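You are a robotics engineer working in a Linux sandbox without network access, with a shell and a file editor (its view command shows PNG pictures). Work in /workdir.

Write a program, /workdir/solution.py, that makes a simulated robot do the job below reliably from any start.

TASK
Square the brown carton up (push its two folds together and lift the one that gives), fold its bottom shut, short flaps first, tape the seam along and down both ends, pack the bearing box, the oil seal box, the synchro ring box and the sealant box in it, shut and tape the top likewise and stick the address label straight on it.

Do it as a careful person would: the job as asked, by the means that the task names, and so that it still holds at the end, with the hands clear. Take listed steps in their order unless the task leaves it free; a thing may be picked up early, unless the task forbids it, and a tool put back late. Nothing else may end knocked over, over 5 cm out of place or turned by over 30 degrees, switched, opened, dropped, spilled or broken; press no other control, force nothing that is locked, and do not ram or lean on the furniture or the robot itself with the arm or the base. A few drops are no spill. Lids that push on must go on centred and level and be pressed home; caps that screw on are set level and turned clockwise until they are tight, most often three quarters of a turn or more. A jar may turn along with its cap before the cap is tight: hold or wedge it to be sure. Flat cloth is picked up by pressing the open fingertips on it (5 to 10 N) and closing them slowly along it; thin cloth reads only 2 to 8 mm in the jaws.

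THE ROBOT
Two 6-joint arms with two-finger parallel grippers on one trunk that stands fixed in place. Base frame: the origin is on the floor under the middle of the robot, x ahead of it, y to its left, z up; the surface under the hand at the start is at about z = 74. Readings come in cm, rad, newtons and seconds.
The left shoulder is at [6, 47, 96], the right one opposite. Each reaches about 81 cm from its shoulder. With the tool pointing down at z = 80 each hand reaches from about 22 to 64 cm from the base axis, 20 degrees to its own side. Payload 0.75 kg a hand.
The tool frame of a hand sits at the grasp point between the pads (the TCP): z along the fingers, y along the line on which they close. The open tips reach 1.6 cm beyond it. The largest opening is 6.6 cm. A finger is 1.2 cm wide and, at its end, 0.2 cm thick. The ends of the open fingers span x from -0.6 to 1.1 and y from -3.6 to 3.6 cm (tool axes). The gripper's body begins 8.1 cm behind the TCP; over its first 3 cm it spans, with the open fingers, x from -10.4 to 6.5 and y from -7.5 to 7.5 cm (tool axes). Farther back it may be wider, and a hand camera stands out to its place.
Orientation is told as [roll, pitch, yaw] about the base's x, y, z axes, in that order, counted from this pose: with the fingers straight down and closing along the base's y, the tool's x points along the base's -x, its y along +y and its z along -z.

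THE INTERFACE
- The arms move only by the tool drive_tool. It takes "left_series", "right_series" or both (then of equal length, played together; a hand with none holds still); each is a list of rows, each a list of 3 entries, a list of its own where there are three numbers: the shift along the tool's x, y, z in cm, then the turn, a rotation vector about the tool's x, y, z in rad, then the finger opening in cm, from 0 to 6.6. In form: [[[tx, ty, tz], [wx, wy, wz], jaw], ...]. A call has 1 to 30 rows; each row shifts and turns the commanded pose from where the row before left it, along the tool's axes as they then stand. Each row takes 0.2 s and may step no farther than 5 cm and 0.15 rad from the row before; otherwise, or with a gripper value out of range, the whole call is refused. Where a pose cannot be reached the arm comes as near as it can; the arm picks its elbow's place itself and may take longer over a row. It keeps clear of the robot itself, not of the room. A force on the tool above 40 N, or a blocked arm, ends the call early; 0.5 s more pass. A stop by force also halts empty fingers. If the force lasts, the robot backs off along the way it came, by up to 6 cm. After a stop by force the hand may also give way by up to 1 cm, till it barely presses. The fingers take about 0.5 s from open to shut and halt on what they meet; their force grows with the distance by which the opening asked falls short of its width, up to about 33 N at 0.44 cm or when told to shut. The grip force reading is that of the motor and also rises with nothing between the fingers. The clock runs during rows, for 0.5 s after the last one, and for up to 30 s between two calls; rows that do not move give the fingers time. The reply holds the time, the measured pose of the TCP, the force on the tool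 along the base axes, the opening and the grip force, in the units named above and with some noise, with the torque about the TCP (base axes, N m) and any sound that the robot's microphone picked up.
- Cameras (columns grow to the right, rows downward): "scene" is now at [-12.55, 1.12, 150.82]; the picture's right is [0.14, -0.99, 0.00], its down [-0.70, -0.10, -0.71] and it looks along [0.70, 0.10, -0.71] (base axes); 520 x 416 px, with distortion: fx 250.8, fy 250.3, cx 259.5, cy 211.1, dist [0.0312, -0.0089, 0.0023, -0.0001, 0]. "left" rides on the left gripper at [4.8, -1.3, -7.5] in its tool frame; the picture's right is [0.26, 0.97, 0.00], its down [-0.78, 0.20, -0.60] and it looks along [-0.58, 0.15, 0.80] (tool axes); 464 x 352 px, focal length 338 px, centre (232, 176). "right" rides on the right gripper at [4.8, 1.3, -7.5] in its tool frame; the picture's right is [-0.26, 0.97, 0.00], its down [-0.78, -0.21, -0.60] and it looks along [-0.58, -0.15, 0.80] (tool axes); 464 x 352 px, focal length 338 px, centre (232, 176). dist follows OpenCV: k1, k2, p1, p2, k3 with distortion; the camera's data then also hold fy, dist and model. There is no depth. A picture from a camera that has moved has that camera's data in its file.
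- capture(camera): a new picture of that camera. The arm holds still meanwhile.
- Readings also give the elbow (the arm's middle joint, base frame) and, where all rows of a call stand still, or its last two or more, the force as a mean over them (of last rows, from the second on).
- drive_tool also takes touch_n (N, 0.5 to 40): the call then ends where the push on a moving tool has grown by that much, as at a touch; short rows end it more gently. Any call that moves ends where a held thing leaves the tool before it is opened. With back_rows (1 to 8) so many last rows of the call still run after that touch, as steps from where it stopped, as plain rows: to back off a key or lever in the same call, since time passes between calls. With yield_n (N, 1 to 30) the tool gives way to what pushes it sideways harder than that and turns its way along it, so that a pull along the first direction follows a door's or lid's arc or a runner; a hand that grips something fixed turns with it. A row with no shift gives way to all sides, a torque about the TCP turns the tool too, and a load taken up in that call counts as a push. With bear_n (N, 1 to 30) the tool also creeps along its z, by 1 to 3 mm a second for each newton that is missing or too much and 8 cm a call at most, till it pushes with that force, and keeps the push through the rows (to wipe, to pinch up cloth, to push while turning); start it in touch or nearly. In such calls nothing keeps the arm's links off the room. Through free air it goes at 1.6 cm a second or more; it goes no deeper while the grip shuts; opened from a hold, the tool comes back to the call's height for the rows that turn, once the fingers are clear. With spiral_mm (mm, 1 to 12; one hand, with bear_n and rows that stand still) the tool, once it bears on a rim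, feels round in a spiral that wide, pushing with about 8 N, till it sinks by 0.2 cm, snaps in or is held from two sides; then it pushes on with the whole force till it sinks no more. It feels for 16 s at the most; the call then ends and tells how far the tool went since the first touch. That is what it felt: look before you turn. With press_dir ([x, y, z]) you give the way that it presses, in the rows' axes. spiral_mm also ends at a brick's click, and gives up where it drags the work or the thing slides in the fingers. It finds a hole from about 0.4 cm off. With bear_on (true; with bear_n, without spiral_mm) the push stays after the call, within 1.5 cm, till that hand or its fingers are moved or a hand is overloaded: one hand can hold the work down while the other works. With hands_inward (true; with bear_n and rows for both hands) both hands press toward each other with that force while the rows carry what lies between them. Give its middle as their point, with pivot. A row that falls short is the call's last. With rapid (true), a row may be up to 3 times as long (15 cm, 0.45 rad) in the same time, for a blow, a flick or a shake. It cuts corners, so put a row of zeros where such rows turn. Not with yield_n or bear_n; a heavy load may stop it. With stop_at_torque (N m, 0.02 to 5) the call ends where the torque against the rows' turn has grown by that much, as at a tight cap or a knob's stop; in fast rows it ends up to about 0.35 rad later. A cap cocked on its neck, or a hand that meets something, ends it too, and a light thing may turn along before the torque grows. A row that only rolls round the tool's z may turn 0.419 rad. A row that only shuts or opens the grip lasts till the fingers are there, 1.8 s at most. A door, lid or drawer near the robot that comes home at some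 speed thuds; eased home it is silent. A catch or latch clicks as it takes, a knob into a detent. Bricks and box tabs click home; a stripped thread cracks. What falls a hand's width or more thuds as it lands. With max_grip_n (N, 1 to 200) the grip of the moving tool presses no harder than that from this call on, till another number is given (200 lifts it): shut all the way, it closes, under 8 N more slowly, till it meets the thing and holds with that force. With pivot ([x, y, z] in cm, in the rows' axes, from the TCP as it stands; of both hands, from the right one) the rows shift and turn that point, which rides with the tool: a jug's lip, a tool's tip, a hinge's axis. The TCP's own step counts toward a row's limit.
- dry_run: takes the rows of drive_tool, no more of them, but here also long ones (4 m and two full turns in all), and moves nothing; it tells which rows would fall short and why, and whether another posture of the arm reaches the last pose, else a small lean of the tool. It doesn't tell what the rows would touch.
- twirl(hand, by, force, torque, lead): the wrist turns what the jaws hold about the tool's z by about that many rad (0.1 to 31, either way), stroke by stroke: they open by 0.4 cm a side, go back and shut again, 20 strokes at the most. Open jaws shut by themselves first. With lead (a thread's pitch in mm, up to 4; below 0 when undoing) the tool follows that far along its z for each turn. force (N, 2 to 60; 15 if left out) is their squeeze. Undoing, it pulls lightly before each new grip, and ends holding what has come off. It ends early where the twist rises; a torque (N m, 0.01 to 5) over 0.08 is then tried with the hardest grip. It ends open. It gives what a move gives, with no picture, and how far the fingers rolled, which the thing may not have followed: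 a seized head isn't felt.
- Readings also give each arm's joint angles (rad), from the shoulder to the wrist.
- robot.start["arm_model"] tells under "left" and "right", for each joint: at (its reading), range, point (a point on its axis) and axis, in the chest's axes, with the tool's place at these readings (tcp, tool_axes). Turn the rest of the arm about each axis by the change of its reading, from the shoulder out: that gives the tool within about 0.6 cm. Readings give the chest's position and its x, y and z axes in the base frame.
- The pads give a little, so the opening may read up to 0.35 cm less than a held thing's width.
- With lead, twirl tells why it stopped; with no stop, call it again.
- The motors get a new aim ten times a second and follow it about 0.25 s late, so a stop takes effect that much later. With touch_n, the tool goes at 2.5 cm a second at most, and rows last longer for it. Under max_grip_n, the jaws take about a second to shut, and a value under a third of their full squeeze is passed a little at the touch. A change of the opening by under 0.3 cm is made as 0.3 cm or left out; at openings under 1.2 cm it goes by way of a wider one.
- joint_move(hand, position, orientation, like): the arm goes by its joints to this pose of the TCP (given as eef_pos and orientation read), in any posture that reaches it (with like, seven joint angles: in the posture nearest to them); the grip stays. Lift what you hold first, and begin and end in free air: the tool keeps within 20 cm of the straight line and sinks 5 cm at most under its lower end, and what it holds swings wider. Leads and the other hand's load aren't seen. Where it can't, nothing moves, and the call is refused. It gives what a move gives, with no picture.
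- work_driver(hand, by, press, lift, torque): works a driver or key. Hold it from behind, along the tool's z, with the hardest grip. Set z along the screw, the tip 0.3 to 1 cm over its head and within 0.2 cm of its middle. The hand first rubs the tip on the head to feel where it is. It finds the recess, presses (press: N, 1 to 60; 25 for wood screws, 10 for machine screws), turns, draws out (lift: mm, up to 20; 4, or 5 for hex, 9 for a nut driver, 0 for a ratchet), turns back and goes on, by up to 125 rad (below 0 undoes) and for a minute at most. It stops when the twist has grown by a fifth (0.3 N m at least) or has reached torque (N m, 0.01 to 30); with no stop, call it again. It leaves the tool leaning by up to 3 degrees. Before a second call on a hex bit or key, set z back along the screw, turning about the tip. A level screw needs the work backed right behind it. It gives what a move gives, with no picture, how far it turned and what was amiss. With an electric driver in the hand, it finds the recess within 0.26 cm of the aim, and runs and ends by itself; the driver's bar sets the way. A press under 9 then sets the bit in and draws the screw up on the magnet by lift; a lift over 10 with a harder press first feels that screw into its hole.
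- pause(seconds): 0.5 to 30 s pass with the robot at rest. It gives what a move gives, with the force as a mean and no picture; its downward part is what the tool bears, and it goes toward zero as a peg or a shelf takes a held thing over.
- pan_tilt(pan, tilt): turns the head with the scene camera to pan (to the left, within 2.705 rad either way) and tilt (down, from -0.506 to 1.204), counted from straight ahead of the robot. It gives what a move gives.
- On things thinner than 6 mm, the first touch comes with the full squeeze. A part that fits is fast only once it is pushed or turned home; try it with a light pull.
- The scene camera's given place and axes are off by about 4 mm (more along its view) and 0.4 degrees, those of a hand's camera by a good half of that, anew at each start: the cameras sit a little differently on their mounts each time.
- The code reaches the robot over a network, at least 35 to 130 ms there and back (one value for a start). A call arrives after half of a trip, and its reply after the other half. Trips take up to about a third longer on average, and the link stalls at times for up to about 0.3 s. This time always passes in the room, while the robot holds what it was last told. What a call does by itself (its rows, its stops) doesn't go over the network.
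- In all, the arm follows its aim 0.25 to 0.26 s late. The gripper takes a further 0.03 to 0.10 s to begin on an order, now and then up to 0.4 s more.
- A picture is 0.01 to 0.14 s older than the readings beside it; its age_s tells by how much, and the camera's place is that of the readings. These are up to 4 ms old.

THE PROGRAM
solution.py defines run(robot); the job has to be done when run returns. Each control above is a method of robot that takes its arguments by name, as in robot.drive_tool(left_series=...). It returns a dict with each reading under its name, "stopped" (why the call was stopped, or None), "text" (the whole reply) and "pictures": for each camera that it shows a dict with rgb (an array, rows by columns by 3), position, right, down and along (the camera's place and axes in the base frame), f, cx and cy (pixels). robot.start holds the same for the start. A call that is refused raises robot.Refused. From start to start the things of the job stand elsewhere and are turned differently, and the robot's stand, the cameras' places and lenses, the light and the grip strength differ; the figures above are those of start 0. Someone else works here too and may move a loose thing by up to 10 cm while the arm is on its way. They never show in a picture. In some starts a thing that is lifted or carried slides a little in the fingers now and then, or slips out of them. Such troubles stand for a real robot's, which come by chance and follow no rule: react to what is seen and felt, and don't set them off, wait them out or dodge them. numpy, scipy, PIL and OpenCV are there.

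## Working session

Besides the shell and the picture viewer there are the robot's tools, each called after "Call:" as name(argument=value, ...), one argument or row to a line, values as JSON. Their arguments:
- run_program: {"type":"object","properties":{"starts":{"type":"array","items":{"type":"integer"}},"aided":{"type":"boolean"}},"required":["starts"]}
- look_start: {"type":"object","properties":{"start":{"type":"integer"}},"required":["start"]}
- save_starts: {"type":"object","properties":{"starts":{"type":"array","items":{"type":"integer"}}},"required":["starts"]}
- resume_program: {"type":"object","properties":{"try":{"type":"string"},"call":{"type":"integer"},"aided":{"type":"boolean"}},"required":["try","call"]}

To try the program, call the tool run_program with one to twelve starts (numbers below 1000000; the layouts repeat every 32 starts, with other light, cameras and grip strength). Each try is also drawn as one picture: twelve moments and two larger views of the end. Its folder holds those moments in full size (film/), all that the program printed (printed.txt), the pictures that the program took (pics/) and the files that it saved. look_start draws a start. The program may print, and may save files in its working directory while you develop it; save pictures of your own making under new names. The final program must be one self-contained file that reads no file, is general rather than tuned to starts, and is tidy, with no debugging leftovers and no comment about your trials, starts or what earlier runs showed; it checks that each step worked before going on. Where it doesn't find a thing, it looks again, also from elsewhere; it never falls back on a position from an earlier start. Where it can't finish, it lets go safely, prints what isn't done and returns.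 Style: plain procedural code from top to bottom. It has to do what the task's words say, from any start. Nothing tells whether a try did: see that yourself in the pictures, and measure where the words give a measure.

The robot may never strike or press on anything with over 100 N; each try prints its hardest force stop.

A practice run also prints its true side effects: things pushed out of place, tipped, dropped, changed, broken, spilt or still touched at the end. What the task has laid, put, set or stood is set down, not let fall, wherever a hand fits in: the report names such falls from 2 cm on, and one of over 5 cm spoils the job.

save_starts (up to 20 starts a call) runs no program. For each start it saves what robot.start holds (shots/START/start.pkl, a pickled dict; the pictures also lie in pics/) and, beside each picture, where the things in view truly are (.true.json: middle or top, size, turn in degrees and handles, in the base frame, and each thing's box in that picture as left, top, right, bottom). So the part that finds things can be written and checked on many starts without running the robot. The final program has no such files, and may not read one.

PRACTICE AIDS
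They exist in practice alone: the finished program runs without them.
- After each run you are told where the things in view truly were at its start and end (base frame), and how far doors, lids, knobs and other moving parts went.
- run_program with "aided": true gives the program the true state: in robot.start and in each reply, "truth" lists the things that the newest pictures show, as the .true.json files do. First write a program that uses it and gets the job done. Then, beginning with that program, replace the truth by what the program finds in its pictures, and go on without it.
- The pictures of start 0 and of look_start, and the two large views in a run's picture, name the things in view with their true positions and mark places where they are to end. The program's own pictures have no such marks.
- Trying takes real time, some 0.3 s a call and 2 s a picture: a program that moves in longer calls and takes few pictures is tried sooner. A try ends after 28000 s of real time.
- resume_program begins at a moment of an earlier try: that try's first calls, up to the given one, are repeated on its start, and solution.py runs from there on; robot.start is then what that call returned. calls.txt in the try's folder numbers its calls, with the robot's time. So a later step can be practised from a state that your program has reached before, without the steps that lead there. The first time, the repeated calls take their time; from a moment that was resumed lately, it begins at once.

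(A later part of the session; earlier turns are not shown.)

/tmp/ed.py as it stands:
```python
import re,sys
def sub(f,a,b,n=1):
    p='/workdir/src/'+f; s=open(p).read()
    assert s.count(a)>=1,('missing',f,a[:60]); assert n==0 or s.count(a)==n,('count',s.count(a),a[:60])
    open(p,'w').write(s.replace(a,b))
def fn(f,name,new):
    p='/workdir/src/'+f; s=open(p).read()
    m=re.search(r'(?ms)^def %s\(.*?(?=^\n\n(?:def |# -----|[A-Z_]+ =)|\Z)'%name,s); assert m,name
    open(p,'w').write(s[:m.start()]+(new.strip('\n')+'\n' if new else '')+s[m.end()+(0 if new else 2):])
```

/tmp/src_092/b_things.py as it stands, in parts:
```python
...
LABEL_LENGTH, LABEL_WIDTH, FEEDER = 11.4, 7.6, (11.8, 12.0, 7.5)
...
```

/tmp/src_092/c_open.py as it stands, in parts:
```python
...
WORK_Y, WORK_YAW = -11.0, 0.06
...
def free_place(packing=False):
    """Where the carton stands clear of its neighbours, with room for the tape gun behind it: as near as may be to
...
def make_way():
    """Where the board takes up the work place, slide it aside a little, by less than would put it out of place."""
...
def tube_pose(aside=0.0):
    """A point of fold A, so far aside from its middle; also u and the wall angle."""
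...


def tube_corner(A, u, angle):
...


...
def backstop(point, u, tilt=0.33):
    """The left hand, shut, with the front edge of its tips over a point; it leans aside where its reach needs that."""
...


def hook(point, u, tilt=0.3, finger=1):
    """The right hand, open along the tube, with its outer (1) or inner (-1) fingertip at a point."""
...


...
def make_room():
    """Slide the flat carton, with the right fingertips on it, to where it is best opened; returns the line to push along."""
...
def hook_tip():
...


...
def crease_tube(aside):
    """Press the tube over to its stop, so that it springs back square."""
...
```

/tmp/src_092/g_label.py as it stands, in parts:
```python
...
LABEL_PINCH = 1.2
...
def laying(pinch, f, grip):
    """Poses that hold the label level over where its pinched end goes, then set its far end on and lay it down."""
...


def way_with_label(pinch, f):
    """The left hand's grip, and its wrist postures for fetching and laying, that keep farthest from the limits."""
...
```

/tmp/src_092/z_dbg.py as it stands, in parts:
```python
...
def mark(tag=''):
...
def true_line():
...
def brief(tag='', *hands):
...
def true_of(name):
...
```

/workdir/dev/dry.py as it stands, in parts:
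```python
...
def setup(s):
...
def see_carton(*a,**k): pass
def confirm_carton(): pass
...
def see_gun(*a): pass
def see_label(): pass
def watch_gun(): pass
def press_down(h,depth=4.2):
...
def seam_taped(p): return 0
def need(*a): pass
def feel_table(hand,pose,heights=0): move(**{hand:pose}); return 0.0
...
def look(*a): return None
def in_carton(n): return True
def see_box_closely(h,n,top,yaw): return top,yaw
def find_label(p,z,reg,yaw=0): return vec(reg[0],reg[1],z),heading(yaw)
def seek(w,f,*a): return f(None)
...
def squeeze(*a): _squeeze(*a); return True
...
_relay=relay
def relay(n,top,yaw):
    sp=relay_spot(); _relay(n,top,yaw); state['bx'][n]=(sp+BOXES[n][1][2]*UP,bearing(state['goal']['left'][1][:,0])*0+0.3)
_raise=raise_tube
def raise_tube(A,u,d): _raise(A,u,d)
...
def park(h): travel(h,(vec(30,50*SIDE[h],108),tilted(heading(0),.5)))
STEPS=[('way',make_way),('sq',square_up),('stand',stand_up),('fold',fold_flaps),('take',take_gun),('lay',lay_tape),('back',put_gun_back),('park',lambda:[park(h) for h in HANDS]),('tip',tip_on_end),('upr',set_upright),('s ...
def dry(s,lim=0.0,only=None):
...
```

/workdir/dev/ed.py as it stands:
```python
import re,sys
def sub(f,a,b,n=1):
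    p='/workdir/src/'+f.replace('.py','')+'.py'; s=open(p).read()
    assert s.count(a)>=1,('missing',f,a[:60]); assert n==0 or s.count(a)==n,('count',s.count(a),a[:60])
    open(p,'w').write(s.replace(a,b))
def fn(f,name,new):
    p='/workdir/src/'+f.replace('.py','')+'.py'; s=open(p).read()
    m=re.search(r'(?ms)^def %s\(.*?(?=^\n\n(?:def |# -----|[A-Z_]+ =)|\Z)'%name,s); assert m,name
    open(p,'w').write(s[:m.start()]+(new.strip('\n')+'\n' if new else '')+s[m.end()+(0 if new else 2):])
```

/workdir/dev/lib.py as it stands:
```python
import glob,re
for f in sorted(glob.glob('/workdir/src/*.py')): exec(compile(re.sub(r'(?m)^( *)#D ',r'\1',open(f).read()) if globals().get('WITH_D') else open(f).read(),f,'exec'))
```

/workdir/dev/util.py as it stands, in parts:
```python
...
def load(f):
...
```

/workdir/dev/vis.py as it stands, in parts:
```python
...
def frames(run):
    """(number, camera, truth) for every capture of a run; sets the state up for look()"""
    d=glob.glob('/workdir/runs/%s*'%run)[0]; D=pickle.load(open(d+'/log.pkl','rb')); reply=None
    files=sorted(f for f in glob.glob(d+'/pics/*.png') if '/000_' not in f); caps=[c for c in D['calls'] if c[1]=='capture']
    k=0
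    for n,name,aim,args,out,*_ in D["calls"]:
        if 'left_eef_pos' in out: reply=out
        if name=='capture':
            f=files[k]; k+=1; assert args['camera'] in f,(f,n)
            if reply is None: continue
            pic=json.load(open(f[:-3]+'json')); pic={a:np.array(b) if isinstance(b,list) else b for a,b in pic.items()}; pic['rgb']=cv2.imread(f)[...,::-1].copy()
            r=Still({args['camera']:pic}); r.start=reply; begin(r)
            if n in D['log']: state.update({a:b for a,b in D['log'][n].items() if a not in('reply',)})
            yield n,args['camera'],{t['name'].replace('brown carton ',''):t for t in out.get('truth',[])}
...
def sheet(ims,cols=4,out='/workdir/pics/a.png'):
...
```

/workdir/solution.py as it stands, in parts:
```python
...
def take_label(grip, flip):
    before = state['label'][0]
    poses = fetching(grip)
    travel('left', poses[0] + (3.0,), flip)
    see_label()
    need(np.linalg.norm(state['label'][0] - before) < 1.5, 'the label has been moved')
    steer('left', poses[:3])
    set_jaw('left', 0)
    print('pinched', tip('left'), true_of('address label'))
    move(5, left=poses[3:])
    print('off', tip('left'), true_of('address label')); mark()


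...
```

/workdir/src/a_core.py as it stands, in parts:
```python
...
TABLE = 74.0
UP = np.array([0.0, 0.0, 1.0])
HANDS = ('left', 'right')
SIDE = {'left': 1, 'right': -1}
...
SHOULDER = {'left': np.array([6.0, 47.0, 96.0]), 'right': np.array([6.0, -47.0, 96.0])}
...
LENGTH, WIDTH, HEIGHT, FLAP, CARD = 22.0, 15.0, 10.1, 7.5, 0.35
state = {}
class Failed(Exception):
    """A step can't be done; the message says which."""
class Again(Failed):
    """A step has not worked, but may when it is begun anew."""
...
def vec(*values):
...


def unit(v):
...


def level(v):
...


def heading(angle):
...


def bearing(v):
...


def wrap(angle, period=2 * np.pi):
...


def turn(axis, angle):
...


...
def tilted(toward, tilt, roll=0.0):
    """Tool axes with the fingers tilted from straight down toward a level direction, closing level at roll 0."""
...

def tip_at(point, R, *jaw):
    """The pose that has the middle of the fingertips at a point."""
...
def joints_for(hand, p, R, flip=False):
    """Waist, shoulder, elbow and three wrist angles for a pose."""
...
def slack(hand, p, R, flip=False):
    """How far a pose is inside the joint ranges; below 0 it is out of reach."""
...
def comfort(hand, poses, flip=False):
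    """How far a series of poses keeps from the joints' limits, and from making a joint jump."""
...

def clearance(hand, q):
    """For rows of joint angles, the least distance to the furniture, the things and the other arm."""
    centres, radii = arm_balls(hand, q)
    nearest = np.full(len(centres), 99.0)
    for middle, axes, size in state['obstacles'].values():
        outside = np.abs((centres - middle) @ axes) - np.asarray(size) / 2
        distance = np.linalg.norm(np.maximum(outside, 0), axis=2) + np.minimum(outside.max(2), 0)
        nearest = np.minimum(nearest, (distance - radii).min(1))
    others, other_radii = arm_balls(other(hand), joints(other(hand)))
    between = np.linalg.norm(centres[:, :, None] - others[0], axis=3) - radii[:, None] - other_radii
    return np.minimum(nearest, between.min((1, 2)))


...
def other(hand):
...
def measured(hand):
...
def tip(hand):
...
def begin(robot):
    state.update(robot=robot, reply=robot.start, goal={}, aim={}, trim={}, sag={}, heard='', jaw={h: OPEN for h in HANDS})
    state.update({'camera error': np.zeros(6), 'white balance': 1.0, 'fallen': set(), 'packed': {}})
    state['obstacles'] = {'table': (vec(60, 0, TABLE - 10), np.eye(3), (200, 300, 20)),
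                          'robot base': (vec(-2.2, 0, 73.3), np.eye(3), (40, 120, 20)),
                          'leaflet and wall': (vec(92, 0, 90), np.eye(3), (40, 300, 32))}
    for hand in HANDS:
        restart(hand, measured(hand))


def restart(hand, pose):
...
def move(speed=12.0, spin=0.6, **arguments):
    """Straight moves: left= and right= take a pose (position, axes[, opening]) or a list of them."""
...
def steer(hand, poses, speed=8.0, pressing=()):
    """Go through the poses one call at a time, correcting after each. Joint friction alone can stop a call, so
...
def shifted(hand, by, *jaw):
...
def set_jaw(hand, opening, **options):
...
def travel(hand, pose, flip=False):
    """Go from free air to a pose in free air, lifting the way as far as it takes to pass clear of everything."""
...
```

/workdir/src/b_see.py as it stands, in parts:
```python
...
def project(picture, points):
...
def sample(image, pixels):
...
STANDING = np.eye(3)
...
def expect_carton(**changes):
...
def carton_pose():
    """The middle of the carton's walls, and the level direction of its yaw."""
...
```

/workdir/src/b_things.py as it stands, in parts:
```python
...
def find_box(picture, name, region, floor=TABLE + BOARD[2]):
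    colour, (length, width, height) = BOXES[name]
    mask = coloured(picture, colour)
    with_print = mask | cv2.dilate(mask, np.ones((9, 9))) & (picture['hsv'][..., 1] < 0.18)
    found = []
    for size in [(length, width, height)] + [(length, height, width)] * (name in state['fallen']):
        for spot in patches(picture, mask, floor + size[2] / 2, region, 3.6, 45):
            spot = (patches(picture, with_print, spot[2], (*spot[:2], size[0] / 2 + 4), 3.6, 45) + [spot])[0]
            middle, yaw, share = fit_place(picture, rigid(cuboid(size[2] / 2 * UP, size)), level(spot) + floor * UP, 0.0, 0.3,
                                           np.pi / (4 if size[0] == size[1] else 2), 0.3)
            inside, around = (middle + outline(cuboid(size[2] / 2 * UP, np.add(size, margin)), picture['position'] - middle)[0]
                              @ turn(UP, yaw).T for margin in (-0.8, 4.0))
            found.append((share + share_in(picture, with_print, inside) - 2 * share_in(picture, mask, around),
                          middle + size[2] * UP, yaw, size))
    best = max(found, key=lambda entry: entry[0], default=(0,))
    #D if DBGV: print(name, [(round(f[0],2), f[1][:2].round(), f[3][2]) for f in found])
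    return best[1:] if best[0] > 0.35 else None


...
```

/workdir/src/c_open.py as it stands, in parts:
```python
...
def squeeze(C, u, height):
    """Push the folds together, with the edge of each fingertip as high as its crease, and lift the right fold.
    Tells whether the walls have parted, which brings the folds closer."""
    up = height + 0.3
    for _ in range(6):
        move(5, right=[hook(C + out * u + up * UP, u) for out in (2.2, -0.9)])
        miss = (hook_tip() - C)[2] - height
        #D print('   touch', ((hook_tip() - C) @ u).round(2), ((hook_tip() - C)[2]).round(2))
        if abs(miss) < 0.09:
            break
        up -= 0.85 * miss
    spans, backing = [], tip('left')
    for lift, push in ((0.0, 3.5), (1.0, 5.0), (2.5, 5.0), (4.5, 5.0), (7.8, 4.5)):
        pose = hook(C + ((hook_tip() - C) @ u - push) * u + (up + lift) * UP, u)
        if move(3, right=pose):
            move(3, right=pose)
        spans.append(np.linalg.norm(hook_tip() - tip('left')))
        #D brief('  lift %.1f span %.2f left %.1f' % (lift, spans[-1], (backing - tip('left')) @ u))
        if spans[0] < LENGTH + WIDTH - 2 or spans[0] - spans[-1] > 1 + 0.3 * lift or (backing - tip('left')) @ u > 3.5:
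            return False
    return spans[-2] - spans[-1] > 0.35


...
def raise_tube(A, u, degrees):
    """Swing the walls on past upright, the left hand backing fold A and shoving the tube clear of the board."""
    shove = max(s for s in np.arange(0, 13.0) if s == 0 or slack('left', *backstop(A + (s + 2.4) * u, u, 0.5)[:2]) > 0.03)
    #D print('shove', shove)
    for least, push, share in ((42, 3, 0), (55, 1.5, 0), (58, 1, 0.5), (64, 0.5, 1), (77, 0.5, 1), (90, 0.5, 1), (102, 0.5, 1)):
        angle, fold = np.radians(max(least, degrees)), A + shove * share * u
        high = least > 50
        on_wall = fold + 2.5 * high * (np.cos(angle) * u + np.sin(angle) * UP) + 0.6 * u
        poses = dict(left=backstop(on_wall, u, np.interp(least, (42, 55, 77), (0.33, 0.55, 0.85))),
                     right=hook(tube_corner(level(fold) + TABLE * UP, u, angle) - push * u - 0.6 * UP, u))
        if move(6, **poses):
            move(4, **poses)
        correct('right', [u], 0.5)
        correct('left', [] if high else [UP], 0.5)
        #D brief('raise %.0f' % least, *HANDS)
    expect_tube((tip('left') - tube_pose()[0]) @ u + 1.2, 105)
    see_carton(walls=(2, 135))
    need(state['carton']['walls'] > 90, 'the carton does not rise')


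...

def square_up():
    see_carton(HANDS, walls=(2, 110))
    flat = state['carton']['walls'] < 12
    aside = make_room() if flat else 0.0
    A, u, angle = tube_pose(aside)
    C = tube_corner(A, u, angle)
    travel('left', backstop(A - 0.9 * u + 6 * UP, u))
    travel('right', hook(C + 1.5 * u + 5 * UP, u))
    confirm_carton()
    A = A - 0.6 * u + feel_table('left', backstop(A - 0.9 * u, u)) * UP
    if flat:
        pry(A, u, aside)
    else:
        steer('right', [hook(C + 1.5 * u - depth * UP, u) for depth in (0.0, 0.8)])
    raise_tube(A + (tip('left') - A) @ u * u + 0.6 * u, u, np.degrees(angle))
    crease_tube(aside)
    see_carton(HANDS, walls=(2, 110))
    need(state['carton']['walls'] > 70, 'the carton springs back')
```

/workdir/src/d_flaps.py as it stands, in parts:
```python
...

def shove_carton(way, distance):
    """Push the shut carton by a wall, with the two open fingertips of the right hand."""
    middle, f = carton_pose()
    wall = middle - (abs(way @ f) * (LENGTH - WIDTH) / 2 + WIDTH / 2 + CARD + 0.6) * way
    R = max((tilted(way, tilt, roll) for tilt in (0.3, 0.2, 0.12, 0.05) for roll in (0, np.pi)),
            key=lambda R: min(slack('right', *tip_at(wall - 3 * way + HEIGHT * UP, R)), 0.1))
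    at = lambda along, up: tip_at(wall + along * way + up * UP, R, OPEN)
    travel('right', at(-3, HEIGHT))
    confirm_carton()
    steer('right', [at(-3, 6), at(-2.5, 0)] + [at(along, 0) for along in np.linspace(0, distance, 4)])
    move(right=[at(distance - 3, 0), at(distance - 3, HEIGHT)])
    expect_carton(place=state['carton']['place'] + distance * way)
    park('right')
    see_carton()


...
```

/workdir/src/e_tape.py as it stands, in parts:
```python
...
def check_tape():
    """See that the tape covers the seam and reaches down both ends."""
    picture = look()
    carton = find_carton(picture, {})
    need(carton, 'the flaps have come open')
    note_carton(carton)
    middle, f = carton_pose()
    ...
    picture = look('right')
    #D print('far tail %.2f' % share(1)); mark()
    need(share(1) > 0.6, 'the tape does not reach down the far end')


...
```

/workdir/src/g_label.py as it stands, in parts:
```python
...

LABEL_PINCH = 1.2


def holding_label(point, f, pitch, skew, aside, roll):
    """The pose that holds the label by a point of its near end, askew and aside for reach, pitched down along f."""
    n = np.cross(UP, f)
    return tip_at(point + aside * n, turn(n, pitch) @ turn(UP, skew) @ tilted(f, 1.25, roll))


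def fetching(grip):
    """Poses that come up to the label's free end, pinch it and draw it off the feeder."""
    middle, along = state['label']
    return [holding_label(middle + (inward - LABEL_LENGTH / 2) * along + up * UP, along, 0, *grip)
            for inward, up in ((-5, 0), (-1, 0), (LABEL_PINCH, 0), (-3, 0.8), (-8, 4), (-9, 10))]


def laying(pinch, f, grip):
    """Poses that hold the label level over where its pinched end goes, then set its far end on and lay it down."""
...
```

```bash
cd /workdir; sed -i 's/found.append((share + share_in(picture, with_print, inside) - 2 \* share_in(picture, mask, around),/found.append((share + share_in(picture, with_print, inside) - 2 * share_in(picture, mask, around) - 0.05 * size[2],/; s/return best\[1:\] if best\[0\] > 0.35 else None/return best[1:] if best[0] > 0.23 else None/' src/b_things.py; cat > /tmp/t2.py <<'EOF'
import pickle,sys,numpy as np
exec(open('/workdir/dev/vis.py').read())
import re
for s in (0,1,2,4,5,7,8,9,18,23):
    d=pickle.load(open('/workdir/runs/092_start%d/log.pkl'%s,'rb')); C={c[0]:c for c in d['calls']}
    txt=open('/workdir/runs/092_start%d/out.txt'%s).read()
    rows=[(int(a),float(b),float(c)) for a,b,c in re.findall(r'#(\d+) +lift ([\d.]+) span ([\d.]+)',txt)]
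    out=''
    for n,l,sp in rows:
        state['reply']=C[n][4]
        if l==0:
            state['reply']=C[n-1][4]; t0=tip('left'); R=measured('left')[1]; c=d['log'][n]['carton']; u=heading(c['yaw']); ar=unit(np.cross(UP,t0-SHOULDER['left']))
            out+='\n  %d yaw %.0f r %.0f ar.u %.2f tilt %.2f lean %.2f lag %.1f:'%(s,np.degrees(c['yaw']),np.linalg.norm(level(t0-SHOULDER['left'])),ar@u,R[:,2]@u,R[:,2]@np.cross(UP,u),(measured('left')[0]-C[n-1][2]['left'][0])[2])
            state['reply']=C[n][4]
        out+=' %.1f/%.1f(%.1f)'%((tip('left')-t0)@u,(tip('left')-t0)@np.cross(UP,u),sp)
    print(out.strip('\n'))
EOF
python3 /tmp/t2.py
```

```text
  0 yaw -67 r 51 ar.u -0.08 tilt 0.33 lean 0.00 lag 0.5: 0.3/0.0(36.3) 0.2/0.0(36.2) 0.2/0.0(36.1) 0.2/0.0(35.7) 0.2/0.0(34.8)
  1 yaw -76 r 46 ar.u -0.31 tilt 0.32 lean -0.00 lag 0.4: 0.0/0.0(37.1) -0.0/0.0(37.0) -0.0/0.0(36.9) -0.0/0.0(36.7) 0.0/0.0(35.6)
  2 yaw -92 r 61 ar.u -0.71 tilt 0.33 lean -0.00 lag 0.5: 0.0/0.0(34.3)
  2 yaw -92 r 61 ar.u -0.70 tilt 0.41 lean 0.01 lag 0.8: -0.2/0.2(36.5) -1.0/1.1(36.4) -1.4/1.4(36.4) -1.5/1.5(36.2) -1.5/1.5(35.4)
  4 yaw -65 r 51 ar.u -0.03 tilt 0.34 lean 0.01 lag 0.4: 0.0/0.0(37.2) -0.0/-0.0(37.2) -0.0/-0.0(37.0) -0.0/-0.0(36.8) 0.0/0.0(35.8)
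  5 yaw -105 r 62 ar.u -0.80 tilt 0.35 lean 0.04 lag 0.5: -1.6/1.2(37.6) -3.7/2.5(37.5)
  5 yaw -110 r 62 ar.u -0.86 tilt 0.41 lean 0.09 lag 0.8: -1.2/0.7(37.6) -3.1/1.6(37.4) -4.2/2.1(37.3)
  5 yaw -108 r 62 ar.u -0.84 tilt 0.36 lean 0.07 lag 1.1: -1.2/0.6(37.6) -3.1/1.7(37.5) -4.0/2.2(37.3)
  5 yaw -109 r 62 ar.u -0.87 tilt 0.28 lean 0.10 lag 1.1: -0.5/0.1(37.6) -1.9/0.8(37.6) -2.6/1.1(37.4) -2.9/1.3(37.2) -2.9/1.3(36.5)
  7 yaw -90 r 50 ar.u -0.62 tilt 0.34 lean -0.01 lag 0.5: 0.0/0.1(36.8) 0.0/0.1(36.8) 0.0/0.1(36.8) 0.0/0.1(36.6) 0.0/0.1(35.8)
  8 yaw -99 r 56 ar.u -0.81 tilt 0.33 lean 0.00 lag 0.5: -0.1/0.3(36.9) -1.2/1.2(36.8) -1.6/1.5(36.7) -1.8/1.6(36.6) -1.9/1.7(35.8)
  9 yaw -87 r 62 ar.u -0.39 tilt 0.34 lean 0.01 lag 0.4: -0.1/0.1(36.7) -0.7/1.1(36.6) 0.0/0.2(31.0)
  9 yaw -81 r 62 ar.u -0.28 tilt 0.42 lean -0.03 lag 0.8: -0.2/0.2(36.8) -0.5/0.5(36.7) -0.4/1.1(36.8) -0.5/1.2(36.2) -0.5/1.2(35.3)
  18 yaw -94 r 63 ar.u -0.57 tilt 0.35 lean 0.02 lag 0.5: -1.0/1.2(38.3) -2.5/2.9(38.3) -3.2/3.6(38.1) -3.4/3.8(37.8) -3.4/3.9(36.9)
  23 yaw -105 r 66 ar.u -0.72 tilt 0.37 lean 0.17 lag 0.5: -1.1/1.1(36.6) -3.5/3.1(36.5) -5.0/4.3(36.5)
  23 yaw -98 r 66 ar.u -0.64 tilt 0.44 lean 0.08 lag 0.8: -1.2/1.4(36.6) -2.9/3.2(36.5) -4.2/4.4(36.4)
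  23 yaw -104 r 66 ar.u -0.72 tilt 0.39 lean 0.18 lag 1.1: -1.3/1.1(36.5) -3.1/2.6(36.5) -4.3/3.5(36.4)
  23 yaw -102 r 66 ar.u -0.72 tilt 0.32 lean 0.19 lag 1.1: -0.4/0.2(36.6) -1.9/1.3(36.5) -2.7/2.1(36.4) -3.0/2.3(36.2) -3.1/2.4(35.5)
```

```bash
cd /workdir; cat > /tmp/edit.py <<'EOF'
exec(open('/workdir/dev/ed.py').read())
sub('c_open', """    spans, backing = [], tip('left')
    for lift, push in ((0.0, 3.5), (1.0, 5.0), (2.5, 5.0), (4.5, 5.0), (7.8, 4.5)):
        pose = hook(C + ((hook_tip() - C) @ u - push) * u + (up + lift) * UP, u)
        if move(3, right=pose):
            move(3, right=pose)
        spans.append(np.linalg.norm(hook_tip() - tip('left')))
        #D brief('  lift %.1f span %.2f left %.1f' % (lift, spans[-1], (backing - tip('left')) @ u))
        if spans[0] < LENGTH + WIDTH - 2 or spans[0] - spans[-1] > 1 + 0.3 * lift or (backing - tip('left')) @ u > 3.5:
            return False
""", """    spans, backing, resting = [], tip('left'), state['goal']['left']
    around = np.cross(UP, backing - SHOULDER['left']) / 62
    for lift, push, brace in ((0.0, 3.5, 2.5), (1.0, 5.0, 4.2), (2.5, 5.0, 4.2), (4.5, 5.0, 4.2), (7.8, 4.5, 3.5)):
        poses = dict(left=(resting[0] + min(brace * abs(around @ u), 3.8) * np.sign(around @ u) * around, resting[1]),
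                     right=hook(C + ((hook_tip() - C) @ u - push) * u + (up + lift) * UP, u))
        if move(3, **poses):
            move(3, **poses)
        spans.append(np.linalg.norm(hook_tip() - tip('left')))
        #D brief('  lift %.1f span %.2f left %.1f/%.1f' % (lift, spans[-1], (tip('left') - backing) @ u, (tip('left') - backing) @ np.cross(UP, u)))
        if spans[0] < LENGTH + WIDTH - 2 or spans[0] - spans[-1] > 1 + 0.3 * lift or (backing - tip('left')) @ u > 3:
            return False
""")
sub('c_open', '''    Tells whether the walls have parted, which brings the folds closer."""''', '''    The left arm, which gives way round its shoulder, leans against the push. Tells whether the walls have parted,
    which brings the folds closer."""''')
fn('c_open', 'pry', '''
def pry(A, aside, height, tilt):
    """Bear down with the left hand behind fold A, and squeeze the flat carton with the right at a height."""
    _, u, _ = tube_pose()
    C = level(tube_corner(*tube_pose(aside))) + TABLE * UP
    C = C + feel_table('right', hook(C + 1.5 * u, u)) * UP
    move(6, left=backstop(A - 0.35 * UP, u, tilt))
    press_down('left', 1.3)
    if squeeze(C, u, height):
        return True
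    for hand in HANDS:
        restart(hand, measured(hand))
    move(6, left=[shifted('left', 1.5 * UP - 0.5 * u), shifted('left', 8 * UP - 2 * u)],
         right=[shifted('right', 0.8 * UP + 1.5 * u), shifted('right', 8 * UP + 2 * u)])
    return False
''')
fn('c_open', 'square_up', '''
def square_up():
    for height, tilt in ((0.83, 0.3), (0.74, 0.36), (0.92, 0.27), (0.8, 0.42), (0.66, 0.3)):
        see_carton(HANDS, walls=(2, 110))
        flat = state['carton']['walls'] < 12
        aside = make_room() if flat else 0.0
        A, u, angle = tube_pose(aside)
        C = tube_corner(A, u, angle)
        travel('left', backstop(A - 0.9 * u + 6 * UP, u, tilt))
        travel('right', hook(C + 1.5 * u + 5 * UP, u))
        confirm_carton()
        A = A - 0.6 * u + feel_table('left', backstop(A - 0.9 * u, u, tilt)) * UP
        if not flat:
            steer('right', [hook(C + 1.5 * u - depth * UP, u) for depth in (0.0, 0.8)])
        if not flat or pry(A, aside, height, tilt):
            break
        for hand in HANDS:
            park(hand)
    else:
        raise Again('the folds do not part')
    raise_tube(A + (tip('left') - A) @ u * u + 0.6 * u, u, np.degrees(angle))
    crease_tube(aside)
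    see_carton(HANDS, walls=(2, 110))
    need(state['carton']['walls'] > 70, 'the carton springs back')
''')
sub('c_open', """        poses = dict(left=backstop(on_wall, u, np.interp(least, (42, 55, 77), (0.33, 0.55, 0.85))),""", """        poses = dict(left=backstop(on_wall, u, np.interp(least, (42, 55, 77), (0.33, 0.55, 0.85))),""")
# label
sub('g_label', "LABEL_PINCH = 1.2", "LABEL_PINCH = 1.6")
fn('g_label', 'holding_label', '''
def holding_label(point, f, pitch, skew, aside, roll):
    """The pose that holds the label by a point of its near end, askew and aside for reach, pitched down along f."""
    n = np.cross(UP, f)
    R = tilted(f, 1.2 - pitch, roll)
    return tip_at(point + aside * n, turn(np.sign(R[2, 1]) * R[:, 1], skew) @ R)
''')
fn('g_label', 'fetching', '''
def fetching(grip):
    """Poses that come up to the label's free end, pinch it and peel it up off the feeder."""
    middle, along = state['label']
    return [holding_label(middle + (LABEL_PINCH - LABEL_LENGTH / 2 + inward) * along + up * UP, along, pitch, *grip)
            for inward, up, pitch in ((-6, 0.4, 0), (-2.5, 0.4, 0), (0, 0.3, 0), (0.6, 2.2, 0.1), (1.3, 4.6, 0.15), (1.8, 7.5, 0.15),
                                      (0, 10.5, 0.1), (-9, 11, 0))]
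''')
EOF
python3 /tmp/edit.py; sed -i 's/def see_box(n): return .*/def see_box(n): return (state["bx"].get(n) or list(state["bx"].values())[0])+(BOXES[n][1],)/; s/def see_box_closely(h,n,top,yaw)/def see_box_closely(h,n,top,yaw,size)/; s/def relay(n,top,yaw):/def relay(n,top,yaw,size):/; s/_relay(n,top,yaw)/_relay(n,top,yaw,size)/; s/^def need(\*a): pass/def need(*a): pass\ndef need_box(*a): pass/' dev/dry.py; time python3 dev/dry.py 2>&1 | cut -c1-210
```

```text
0 | fold:r far@d216 -0.02 | [ 41.2 -11. ]
1 | fold:r far@d216 -0.02 | [ 41.2 -11. ]
2 | fold:r far@d216 -0.02 | [ 41.2 -11. ]
3 | fold:r far@d216 -0.02 | [ 41.2 -11. ]
4 | fold:r far@d216 -0.02 | [ 41.2 -11. ]
5 | fold:r far@d216 -0.02 | [ 41.2 -11. ]
6 | label:l q5@g52 -0.01 | [ 39. -17.]
7 | fold:r far@d216 -0.02 | [ 41.2 -11. ]
8 | fold:r far@d216 -0.02 | [ 41.2 -11. ]
9 | p3:clr0.4 | [ 39.2 -15.5]
10 | fold:r far@d216 -0.02 | [ 41.2 -11. ]
11 | fold:r far@d216 -0.02 | [ 41.2 -11. ]
12 | fold:r far@d216 -0.02 | [ 41.2 -11. ]
13 | fold:r far@d216 -0.02 | [ 41.2 -11. ]
14 | fold:r far@d216 -0.02 | [ 41.2 -11. ]
15 | fold:r far@d216 -0.02 | [ 41.2 -11. ]
16 | fold:r far@d216 -0.02 | [ 41.2 -11. ]
17 | fold:r far@d216 -0.02 | [ 41.2 -11. ]
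18 | [ 40.1 -13.5]
19 | fold:r far@d216 -0.02 | [ 41.2 -11. ]
20 | fold:r far@d216 -0.02 | [ 41.2 -11. ]
21 | fold:r far@d216 -0.02 | [ 41.2 -11. ]
22 | fold:r far@d216 -0.02 | [ 41.2 -11. ]
23 | [ 39. -17.]
24 | fold:r far@d216 -0.02 | [ 41.2 -11. ]
25 | fold:r far@d216 -0.02 | [ 41.2 -11. ]
26 | fold:l far@d243 -0.00 | [ 39.  -17.5]
27 | fold:r far@d216 -0.02 | [ 41.2 -11. ]
28 | fold:l far@d243 -0.00 | label FAIL the left arm does not reach [ 54. -13.  82.] | [ 39.  -17.5]
29 | fold:r far@d216 -0.02 | [ 41.2 -11. ]
30 | fold:r far@d216 -0.02 | [ 41.2 -11. ]
31 | fold:r far@d216 -0.02 | [ 41.2 -11. ]
real	5m54.967s
user	4m51.791s
sys	0m2.034s
```

```bash
cd /workdir; cat > /tmp/t3.py <<'EOF'
import sys; sys.argv=['x']; __name__='m'
exec(open('/workdir/dev/dry.py').read())
for s in range(32):
    setup(s); make_way(); f=heading(WORK_YAW); pinch=free_place()+(HEIGHT+2*CARD)*UP-4.1*f
    grip,a,b=way_with_label(pinch,f)
    sl=[slack('left',*p[:2],a) for p in fetching(grip)]
    print(s,state['label'][0][:2].round(),np.degrees(bearing(state['label'][1])).round(),np.round(grip,2),int(a),int(b),'%.2f %.2f'%(comfort('left',fetching(grip),a),comfort('left',laying(pinch,f,grip),b)), np.round(sl,2) if min(sl)<0.06 else '', joints_for('left',*fetching(grip)[5][:2],a).round(1) if min(sl)<0.06 else '')
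EOF
time python3 /tmp/t3.py
```

```text
0 [65. 17.] -11.0 [-0.2   0.   -1.57] 1 1 0.27 0.18  
1 [58. 22.] 4.0 [-0.2   0.   -1.57] 1 1 0.31 0.18  
2 [67. 13.] -21.0 [-0.2   0.   -1.57] 1 1 0.23 0.18  
3 [64. 17.] 5.0 [-0.2   0.   -1.57] 1 1 0.30 0.18  
4 [64.  9.] -2.0 [-0.2   0.   -1.57] 1 1 0.26 0.18  
5 [64.  8.] 5.0 [-0.2   0.   -1.57] 1 1 0.27 0.18  
6 [ 63. -11.] -2.0 [-0.85  2.8  -1.57] 0 0 -0.01 0.23 [ 0.07  0.1   0.03  0.07  0.1   0.13  0.25 -0.01] [-0.7  1.1  0.8 -1.4  0.2 -0.5]
7 [59.  9.] -4.0 [-0.2   0.   -1.57] 1 1 0.30 0.18  
8 [70. 18.] -1.0 [-0.2   0.   -1.57] 1 1 0.24 0.18  
9 [63. -7.] 0.0 [-0.5   0.   -1.57] 1 1 0.05 0.15 [0.18 0.11 0.05 0.09 0.11 0.14 0.25 0.45] [-0.8  1.1  0.7 -2.3 -0.3  0.4]
10 [64. 13.] -1.0 [-0.2   0.   -1.57] 1 1 0.28 0.18  
11 [62. 16.] 14.0 [-0.2   0.   -1.57] 1 1 0.32 0.18  
12 [62. 11.] -1.0 [-0.2   0.   -1.57] 1 1 0.29 0.18  
13 [59. 12.] 17.0 [-0.2   0.   -1.57] 1 1 0.33 0.18  
14 [61. 17.] 0.0 [-0.2   0.   -1.57] 1 1 0.30 0.18  
15 [63. 18.] 0.0 [-0.2   0.   -1.57] 1 1 0.29 0.18  
16 [66.  9.] 3.0 [-0.2   0.   -1.57] 1 1 0.27 0.18  
17 [65. 10.] -7.0 [-0.2   0.   -1.57] 1 1 0.24 0.18  
18 [63.  5.] -19.0 [-0.8   1.5  -1.57] 0 0 0.23 0.22  
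19 [59.  8.] 3.0 [-0.2   0.   -1.57] 1 1 0.30 0.18  
20 [61. 12.] 7.0 [-0.2   0.   -1.57] 1 1 0.31 0.18  
21 [63. 11.] -5.0 [-0.2   0.   -1.57] 1 1 0.28 0.18  
22 [63. 12.] 2.0 [-0.2   0.   -1.57] 1 1 0.29 0.18  
23 [ 65. -10.] 4.0 [-0.85  2.8   1.57] 1 1 -0.11 0.23 [0.15 0.08 0.01 0.05 0.08 0.11 0.23 0.43] [-0.7  1.1  0.8  2.  -0.1 -0.8]
24 [59.  8.] 28.0 [-0.8   0.   -1.57] 1 1 0.32 0.22  
25 [63. 13.] -7.0 [-0.2   0.   -1.57] 1 1 0.28 0.18  
26 [60. -7.] 7.0 [-0.85  2.8  -1.57] 1 1 0.19 0.22  
27 [62. 13.] -6.0 [-0.2   0.   -1.57] 1 1 0.28 0.18  
28 [ 65. -12.] 6.0 [-0.2   0.   -1.57] 1 1 -0.35 -0.35 [-0.35 -0.35 -0.35 -0.35 -0.35 -0.35 -0.35 -0.35] [-1.   1.3  0.2 -2.2 -1.   0.3]
29 [65.  9.] 6.0 [-0.2   0.   -1.57] 1 1 0.28 0.18  
30 [69. 17.] 10.0 [-0.2   0.   -1.57] 1 1 0.27 0.18  
31 [61. 17.] 1.0 [-0.2   0.   -1.57] 1 1 0.30 0.18  
real	0m12.035s
user	0m9.016s
sys	0m0.178s
```

```bash
cd /workdir; cat > src/g_label.py <<'EOF'


# ---------------------------------------------------------------- the label
# The label is pinched at its near end. A grip tells how far askew the fingers come, how far aside from the middle
# they pinch, and how the hand is rolled.

LABEL_GRIPS = {'left': ((-0.2, 0), (0.1, 0), (-0.5, 0), (-0.8, 0), (-0.85, 1.5)),
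               'right': ((0.9, -0.5), (1.1, -1.0), (1.3, -1.3))}


def pinch_point(end, f, skew, aside, _):
    return end + (1.75 - 0.45 * abs(skew)) * f + aside * np.cross(UP, f)


def fetching(grip):
    """Poses that come up to the label's free end, pinch it and peel it up off the feeder."""
    middle, along = state['label']
    R = tilted(turn(UP, grip[0]) @ along, 1.25, grip[2])
    pinch = pinch_point(middle - LABEL_LENGTH / 2 * along, along, *grip) + 0.35 * UP
    return [tip_at(pinch - back * unit(level(R[:, 2])) + ahead * along + up * UP, R)
            for back, ahead, up in ((6, -1, 0), (3, 0, 0), (0, 0, 0), (0, 0.6, 1.9), (0, 1.3, 4.3), (0, 1.8, 7.2), (0, 0, 10.5), (2, -3, 14))]


def laying(end, f, grip):
    """Poses that hold the label level over where its near end goes, then set its far end on and lay it down."""
    def holding(ahead, up, tilt):
        R = tilted(f, tilt, grip[2])
        return tip_at(pinch_point(end, f, *grip) + ahead * f + up * UP, turn(np.sign(R[2, 1]) * R[:, 1], grip[0]) @ R)

    free = LABEL_LENGTH - 1.5
    return [holding(0, 8.5, 1.55)] + [holding(free * (1 - np.cos(a)), 0.4 + free * np.sin(a), 1.0)
                                      for a in (0.95, 0.75, 0.6, 0.45, 0.3, 0.15, 0.0)]


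def label_end():
    """Where the label's near end goes on the carton, and the way along it."""
    middle, f = carton_pose()
    return middle + (HEIGHT / 2 + CARD) * UP - LABEL_LENGTH / 2 * f, f


def way_with_label():
    """The hand, grip and wrist postures, for fetching and laying, that keep farthest from limits and from the carton."""
    ways = []
    for hand in HANDS:
        for grip in ((*place, roll) for place in LABEL_GRIPS[hand] for roll in (-np.pi / 2, np.pi / 2)):
            fetch, lay = ([comfort(hand, poses, flip) for flip in (False, True)] for poses in (fetching(grip), laying(*label_end(), grip)))
            room = clearance(hand, [joints_for(hand, *pose) for pose in fetching(grip)], ['carton']).min()
            awkward = 0.06 * abs(grip[0] + 0.2) + 0.03 * (SIDE[hand] * grip[2] > 0)
            ways += [(min(fetch[a], lay[b], 0.1 + 0.06 * room, 0.2) - awkward + 0.02 * (a == b), hand, grip, a, b)
                     for a in (False, True) for b in (False, True)]
    #D print('label way', max(ways))
    return max(ways)[1:]


def take_label(hand, grip, flip):
    before = state['label'][0]
    poses = fetching(grip)
    travel(hand, poses[0] + (3.0,), flip)
    see_label([other(hand)])
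    need(np.linalg.norm(state['label'][0] - before) < 1.5, 'the label has been moved')
    steer(hand, poses[:3] + poses[2:3])
    set_jaw(hand, 0)
    #D print('pinched', tip(hand), true_of('address label')); mark()
    move(4, **{hand: poses[3:]})
    #D print('off', tip(hand), true_of('address label')); mark()


def aim_label(hand, grip, flip):
    """Hold the label over the carton and straighten it by sight; returns the poses that lay it down."""
    end, along = label_end()
    travel(hand, laying(end, along, grip)[0], flip)
    for _ in range(3):
        steer(hand, laying(end, along, grip)[:1] * 2)
        see_carton()
        middle, f = carton_pose()
        seen = find_label(look(), tip(hand)[2], (*(tip(hand) + 4.5 * along)[:2], 12), bearing(along))
        need(seen is not None, 'the label is not in the hand')
        askew = wrap(bearing(f) - bearing(seen[1]), np.pi)
        #D print('over', tip(hand), 'seen', seen[0], np.degrees(bearing(seen[1])).round(1), true_of('address label'), true_line()); mark()
        end = middle + (HEIGHT / 2 + CARD) * UP + level(end - seen[0]) @ turn(UP, askew).T
        along = turn(UP, askew) @ along
        if abs(askew) < 0.03:
            break
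    return laying(end, along, grip)


def put_label_on():
    """Lay the label along the seam with one hand, and hold it down with the other while the fingers peel off."""
    see_carton(HANDS)
    see_label()
    hand, grip, fetch_flip, lay_flip = way_with_label()
    take_label(hand, grip, fetch_flip)
    poses = aim_label(hand, grip, lay_flip)
    steer(hand, poses[1:3])
    steer(hand, poses[3:], 4)
    #D print('down', tip(hand), true_of('address label')); mark()
    (middle, f), helper = carton_pose(), other(hand)
    R = tilted(unit(np.cross(UP, f) - f), 0.6) if helper == 'right' else tilted(-np.cross(UP, f), 0.9)
    pressing = lambda up: tip_at(middle + (HEIGHT / 2 + CARD + up) * UP, R, 0.0)
    travel(helper, pressing(6))
    steer(helper, [pressing(4), pressing(2)])
    move(4, **{helper: pressing(-2)})
    set_jaw(hand, 1.5)
    back = unit(level(poses[-1][1][:, 2]))
    move(3, **{hand: shifted(hand, 0.6 * UP - 6 * back)})
    move(**{hand: shifted(hand, 6 * UP - 3 * back)})
    move(**{helper: pressing(6)})
    #D print('out', true_of('address label'), true_line()); mark()


def press_label():
    """Press the label on all along, and see that it lies straight."""
    for hand in HANDS:
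        park(hand)
    see_carton(HANDS)
    middle, f = carton_pose()
    top = middle + (HEIGHT / 2 + CARD) * UP
    centre, along = seek('the label', lambda picture: find_label(picture, top[2], (*top[:2], 14), bearing(f)))
    R = tilted(along, 0.0)
    travel('right', tip_at(centre + 6 * UP, R, 5.5))
    for s in (4.8, 1.6, -1.6, -4.8):
        steer('right', [tip_at(centre + s * along + 2.5 * UP, R)])
        move(6, right=[tip_at(centre + s * along + z * UP, R) for z in (-1.5, 3)])
    move(right=shifted('right', 6 * UP))
    park('right')
    #D print('label', centre - top, np.degrees(bearing(along) - bearing(f)).round(1), true_of('address label'), true_line())
    if abs(wrap(bearing(along) - bearing(f), np.pi)) > 0.15:
        raise Failed('the label is askew')
EOF
cat > /tmp/edit.py <<'EOF'
exec(open('/workdir/dev/ed.py').read())
fn('d_flaps','shove_carton','')
sub('a_core','''def clearance(hand, q):
    """For rows of joint angles, the least distance to the furniture, the things and the other arm."""''','''def clearance(hand, q, names=None):
    """For rows of joint angles, the least distance to the other arm, and to all obstacles or the named ones."""''')
sub('a_core',"in state['obstacles'].values():\n        outside","in map(state['obstacles'].get, names or state['obstacles']):\n        outside")
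sub('b_things',"""def see_label():
    middle, along = state['label'] = seek('the label', lambda picture: find_label(picture, TABLE + FEEDER[2], (63, 6, 28)))""","""def see_label(free_hands=HANDS):
    middle, along = state['label'] = seek('the label', lambda picture: find_label(picture, TABLE + FEEDER[2], (63, 6, 28)), free_hands)""")
sub('g_label',"see_label([other(hand)])","see_label()")
sub('b_things',"""def see_label(free_hands=HANDS):
    middle, along = state['label'] = seek('the label', lambda picture: find_label(picture, TABLE + FEEDER[2], (63, 6, 28)), free_hands)""","""def see_label():
    middle, along = state['label'] = seek('the label', lambda picture: find_label(picture, TABLE + FEEDER[2], (63, 6, 28)))""")
sub('g_label',"""    need(np.linalg.norm(state['label'][0] - before) < 1.5, 'the label has been moved')
""","""    need(np.linalg.norm(state['label'][0] - before) < 1.5, 'the label has been moved')
    if np.linalg.norm(measured(hand)[0] - poses[0][0]) > 5:
        travel(hand, poses[0], flip)
""")
EOF
python3 /tmp/edit.py; sed -n 95,118p src/d_flaps.py; cat > /tmp/t3.py <<'EOF'
import sys; sys.argv=['x']; __name__='m'
exec(open('/workdir/dev/dry.py').read())
for s in range(32):
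    setup(s); make_way(); expect_carton(attitude=STANDING,walls=90,place=free_place()+vec(.3,-1,0),yaw=0.12,lower=90,left=88,right=88,far=90,near=90)
    for h in HANDS: park(h)
    hand,grip,a,b=way_with_label()
    sl=[slack(hand,*p[:2],a) for p in fetching(grip)]
    room=[clearance(hand, [joints_for(hand, *pose) for pose in fetching(grip)], [n]).min() for n in ('carton','table','feeder','gun')]
    m,f=carton_pose()
    print(s,state['label'][0][:2].round(),np.degrees(bearing(state['label'][1])).round(),hand,np.round(grip,2),int(a),int(b),'%.2f %.2f'%(comfort(hand,fetching(grip),a),comfort(hand,laying(*label_end(),grip),b)), np.round(room,1), 'L %.2f'%min(slack('left',*tip_at(m+z*UP,tilted(-np.cross(UP,f),0.9))) for z in (3.4,11.4)) if hand=='right' else '')
EOF
time python3 /tmp/t3.py
```

```text
    state['trim']['left'][:3] -= 1.5 * f
    state['trim']['right'][:3] -= 0.7 * f
    both(5, -3, 0, 0, 0)
    for place in ((0, 4, 0), (0, 8, 0), (ahead / 2, 8, 45), (ahead, 6, 90)):
        both(8, -3, *place)
    for up in (2, -0.3, -1.0):
        both(5, -3, ahead, up, 90)
    for hand in HANDS:
        state['trim'][hand] *= 0.5
    both(5, 0, ahead, 0, 90)
    both(8, 4, ahead, 1.5, 90)
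    both(12, 4, ahead, 16, 90)
    expect_carton(attitude=ON_END, place=state['carton']['place'] + (ahead - 4) * f, lower=90, **dict.fromkeys(FLAP_NAMES, 0))
    confirm_attitude(standing)
    see_carton(HANDS)


def set_upright():
    """Take the carton, which stands on its end, by its right flap and roll it on to its bottom."""
    see_carton(HANDS)
    (middle, f), on_end = carton_pose(), state['carton']
    n, place = np.cross(UP, f), np.maximum(free_place(packing=True), (0, -24, 0))
    R = tilted(f, 1.22)
    grip = middle - (HEIGHT / 2 + FLAP - 1.9) * f - (WIDTH + CARD) / 2 * n
0 [65. 17.] -11.0 left [-0.8   0.   -1.57] 1 1 0.33 0.23 [21.2  3.2  0.8 53. ] 
1 [58. 22.] 4.0 left [-0.8   0.   -1.57] 1 1 0.33 0.23 [23.2  3.2  0.8 58.8] 
2 [67. 13.] -21.0 left [-0.8   0.   -1.57] 1 1 0.24 0.23 [19.3  3.2  0.8 55.6] 
3 [64. 17.] 5.0 left [-0.8   0.   -1.57] 1 1 0.33 0.23 [19.2  3.2  0.8 56.2] 
4 [64.  9.] -2.0 left [-0.8   0.   -1.57] 1 1 0.33 0.23 [12.6  3.2  0.8 49.5] 
5 [64.  8.] 5.0 left [-0.8   0.   -1.57] 1 1 0.33 0.23 [10.9  3.2  0.8 50. ] 
6 [ 63. -11.] -2.0 left [-0.85  1.5  -1.57] 0 0 0.03 0.21 [ 1.5  3.2  0.7 42.7] 
7 [59.  9.] -4.0 left [-0.8   0.   -1.57] 1 1 0.33 0.23 [11.3  3.2  0.8 45.7] 
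8 [70. 18.] -1.0 left [-0.8   0.   -1.57] 1 1 0.33 0.23 [23.1  3.2  0.8 54.1] 
9 [63. -7.] 0.0 left [-0.85  1.5  -1.57] 1 1 0.13 0.23 [ 3.8  3.2  0.7 46.1] 
10 [64. 13.] -1.0 left [-0.8   0.   -1.57] 1 1 0.33 0.23 [15.9  3.2  0.8 50.8] 
11 [62. 16.] 14.0 left [-0.8   0.   -1.57] 1 1 0.34 0.23 [17.   3.2  0.8 44.4] 
12 [62. 11.] -1.0 left [-0.8   0.   -1.57] 1 1 0.33 0.23 [13.8  3.2  0.8 55.2] 
13 [59. 12.] 17.0 left [-0.8   0.   -1.57] 1 1 0.33 0.23 [12.5  3.2  0.8 49.4] 
14 [61. 17.] 0.0 left [-0.8   0.   -1.57] 1 1 0.33 0.23 [19.3  3.2  0.8 56. ] 
15 [63. 18.] 0.0 left [-0.8   0.   -1.57] 1 1 0.33 0.23 [20.6  3.2  0.8 50.9] 
16 [66.  9.] 3.0 left [-0.8   0.   -1.57] 1 1 0.33 0.23 [12.7  3.2  0.8 46.9] 
17 [65. 10.] -7.0 left [-0.8   0.   -1.57] 1 1 0.32 0.23 [14.6  3.2  0.8 50.4] 
18 [63.  5.] -19.0 left [-0.8   0.   -1.57] 1 1 0.27 0.21 [13.2  3.2  0.8 56.3] 
19 [59.  8.] 3.0 left [-0.8   0.   -1.57] 1 1 0.34 0.23 [ 9.1  3.2  0.8 50.7] 
20 [61. 12.] 7.0 left [-0.8   0.   -1.57] 1 1 0.34 0.23 [13.6  3.2  0.8 53.2] 
21 [63. 11.] -5.0 left [-0.8   0.   -1.57] 1 1 0.33 0.23 [14.   3.2  0.8 53.2] 
22 [63. 12.] 2.0 left [-0.8   0.   -1.57] 1 1 0.33 0.23 [14.4  3.2  0.8 49.1] 
23 [ 65. -10.] 4.0 right [ 1.3  -1.3   1.57] 1 1 0.19 0.16 [-0.9  3.2  0.2 20.3] L 0.15
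24 [59.  8.] 28.0 left [-0.8   0.   -1.57] 1 1 0.35 0.23 [ 5.9  3.2  0.8 44. ] 
25 [63. 13.] -7.0 left [-0.8   0.   -1.57] 1 1 0.33 0.23 [16.1  3.2  0.8 52.4] 
26 [60. -7.] 7.0 left [-0.85  1.5  -1.57] 1 1 0.19 0.20 [ 4.6  3.2  0.7 42.9] 
27 [62. 13.] -6.0 left [-0.8   0.   -1.57] 1 1 0.33 0.23 [15.7  3.2  0.8 55.7] 
28 [ 65. -12.] 6.0 right [ 1.3  -1.3   1.57] 1 1 0.17 0.16 [-0.1  3.2  0.2 15. ] L 0.13
29 [65.  9.] 6.0 left [-0.8   0.   -1.57] 1 1 0.33 0.23 [12.2  3.2  0.8 48.3] 
30 [69. 17.] 10.0 left [-0.8   0.   -1.57] 1 1 0.33 0.23 [18.8  3.2  0.8 55.7] 
31 [61. 17.] 1.0 left [-0.8   0.   -1.57] 1 1 0.33 0.23 [18.5  3.2  0.8 54.5] 
real	0m15.811s
user	0m12.861s
sys	0m0.292s
```

```bash
cd /workdir; cat > /tmp/t4.py <<'EOF'
exec(open('/workdir/dev/vis.py').read())
import re
ims=[]
for run in sorted(glob.glob('/workdir/runs/09[012]_start*')):
    txt=open(run+'/out.txt').read()
    if 'far tail' not in txt: continue
    D=pickle.load(open(run+'/log.pkl','rb'))
    for n,cam,T in frames(os.path.basename(run)+'/'):
        if cam!='right' or n not in D['log']: continue
        if isinstance(state.get('white balance'),dict): state['white balance']=state['white balance']['scene']
        if 'carton' not in state or state['carton']['right']<80 or state['jaw']['right']<6: continue
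        middle,f=carton_pose(); nn=np.cross(UP,f); top=middle+5.4*UP
        pic=look('right')
        grid=top+11.35*f+np.array([[y*nn-z*UP for y in np.arange(8,-8,-0.08)] for z in np.arange(-2,9,0.08)])
        px=project(pic,grid); im=np.clip(sample(pic['rgb'],px),0,255).astype(np.uint8)
        ch=sample(pic['chroma'],px).sum(2)
        prof=ch[35:62].mean(0)
        print(os.path.basename(run),n,prof[12::13].round(2))
        im=im.copy(); cv2.putText(im,'%s %d'%(os.path.basename(run)[2:],n),(3,12),0,.4,(255,0,255),1); ims.append(im)
sheet(ims,5)
EOF
sed -i "s#d=glob.glob('/workdir/runs/%s\*'%run)\[0\]#d=glob.glob('/workdir/runs/%s'%(run if run.endswith('/') else run+'*'))[0]#" dev/vis.py; python3 /tmp/t4.py
```

```text
092_start0 281 [0.69 0.75 0.75 0.76 0.79 0.88 0.99 1.08 1.14 0.78 0.77 0.77 0.78 0.77 0.95]
092_start1 261 [0.04 0.39 0.51 0.57 0.58 0.64 0.91 0.93 0.9  0.89 0.63 0.63 0.63 0.64 0.64]
092_start23 381 [0.17 0.67 0.68 0.69 0.69 0.86 0.88 0.92 0.96 1.01 0.72 0.72 0.72 0.71 0.69]
092_start4 376 [0.78 0.79 0.8  0.8  0.81 0.75 0.78 0.84 0.96 0.81 0.8  0.8  0.8  0.79 0.71]
092_start4 835 [0.79 0.8  0.81 0.81 0.94 1.1  1.16 1.21 1.25 0.81 0.8  0.8  0.81 0.8  0.92]
092_start5 277 [0.64 0.77 0.75 0.72 0.73 0.74 0.79 0.86 0.64 0.65 0.64 0.64 0.64 0.65 0.63]
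092_start7 269 [0.63 0.63 0.64 0.64 0.74 0.75 0.77 0.84 0.96 0.83 0.66 0.66 0.66 0.66 0.65]
092_start8 257 [0.7  0.72 0.72 0.88 0.88 0.9  0.97 1.04 1.12 0.76 0.76 0.76 0.77 0.77 0.73]
092_start9 288 [0.59 0.59 0.81 0.83 0.86 0.88 0.87 0.86 0.77 0.6  0.6  0.6  0.59 0.59 0.57]
```

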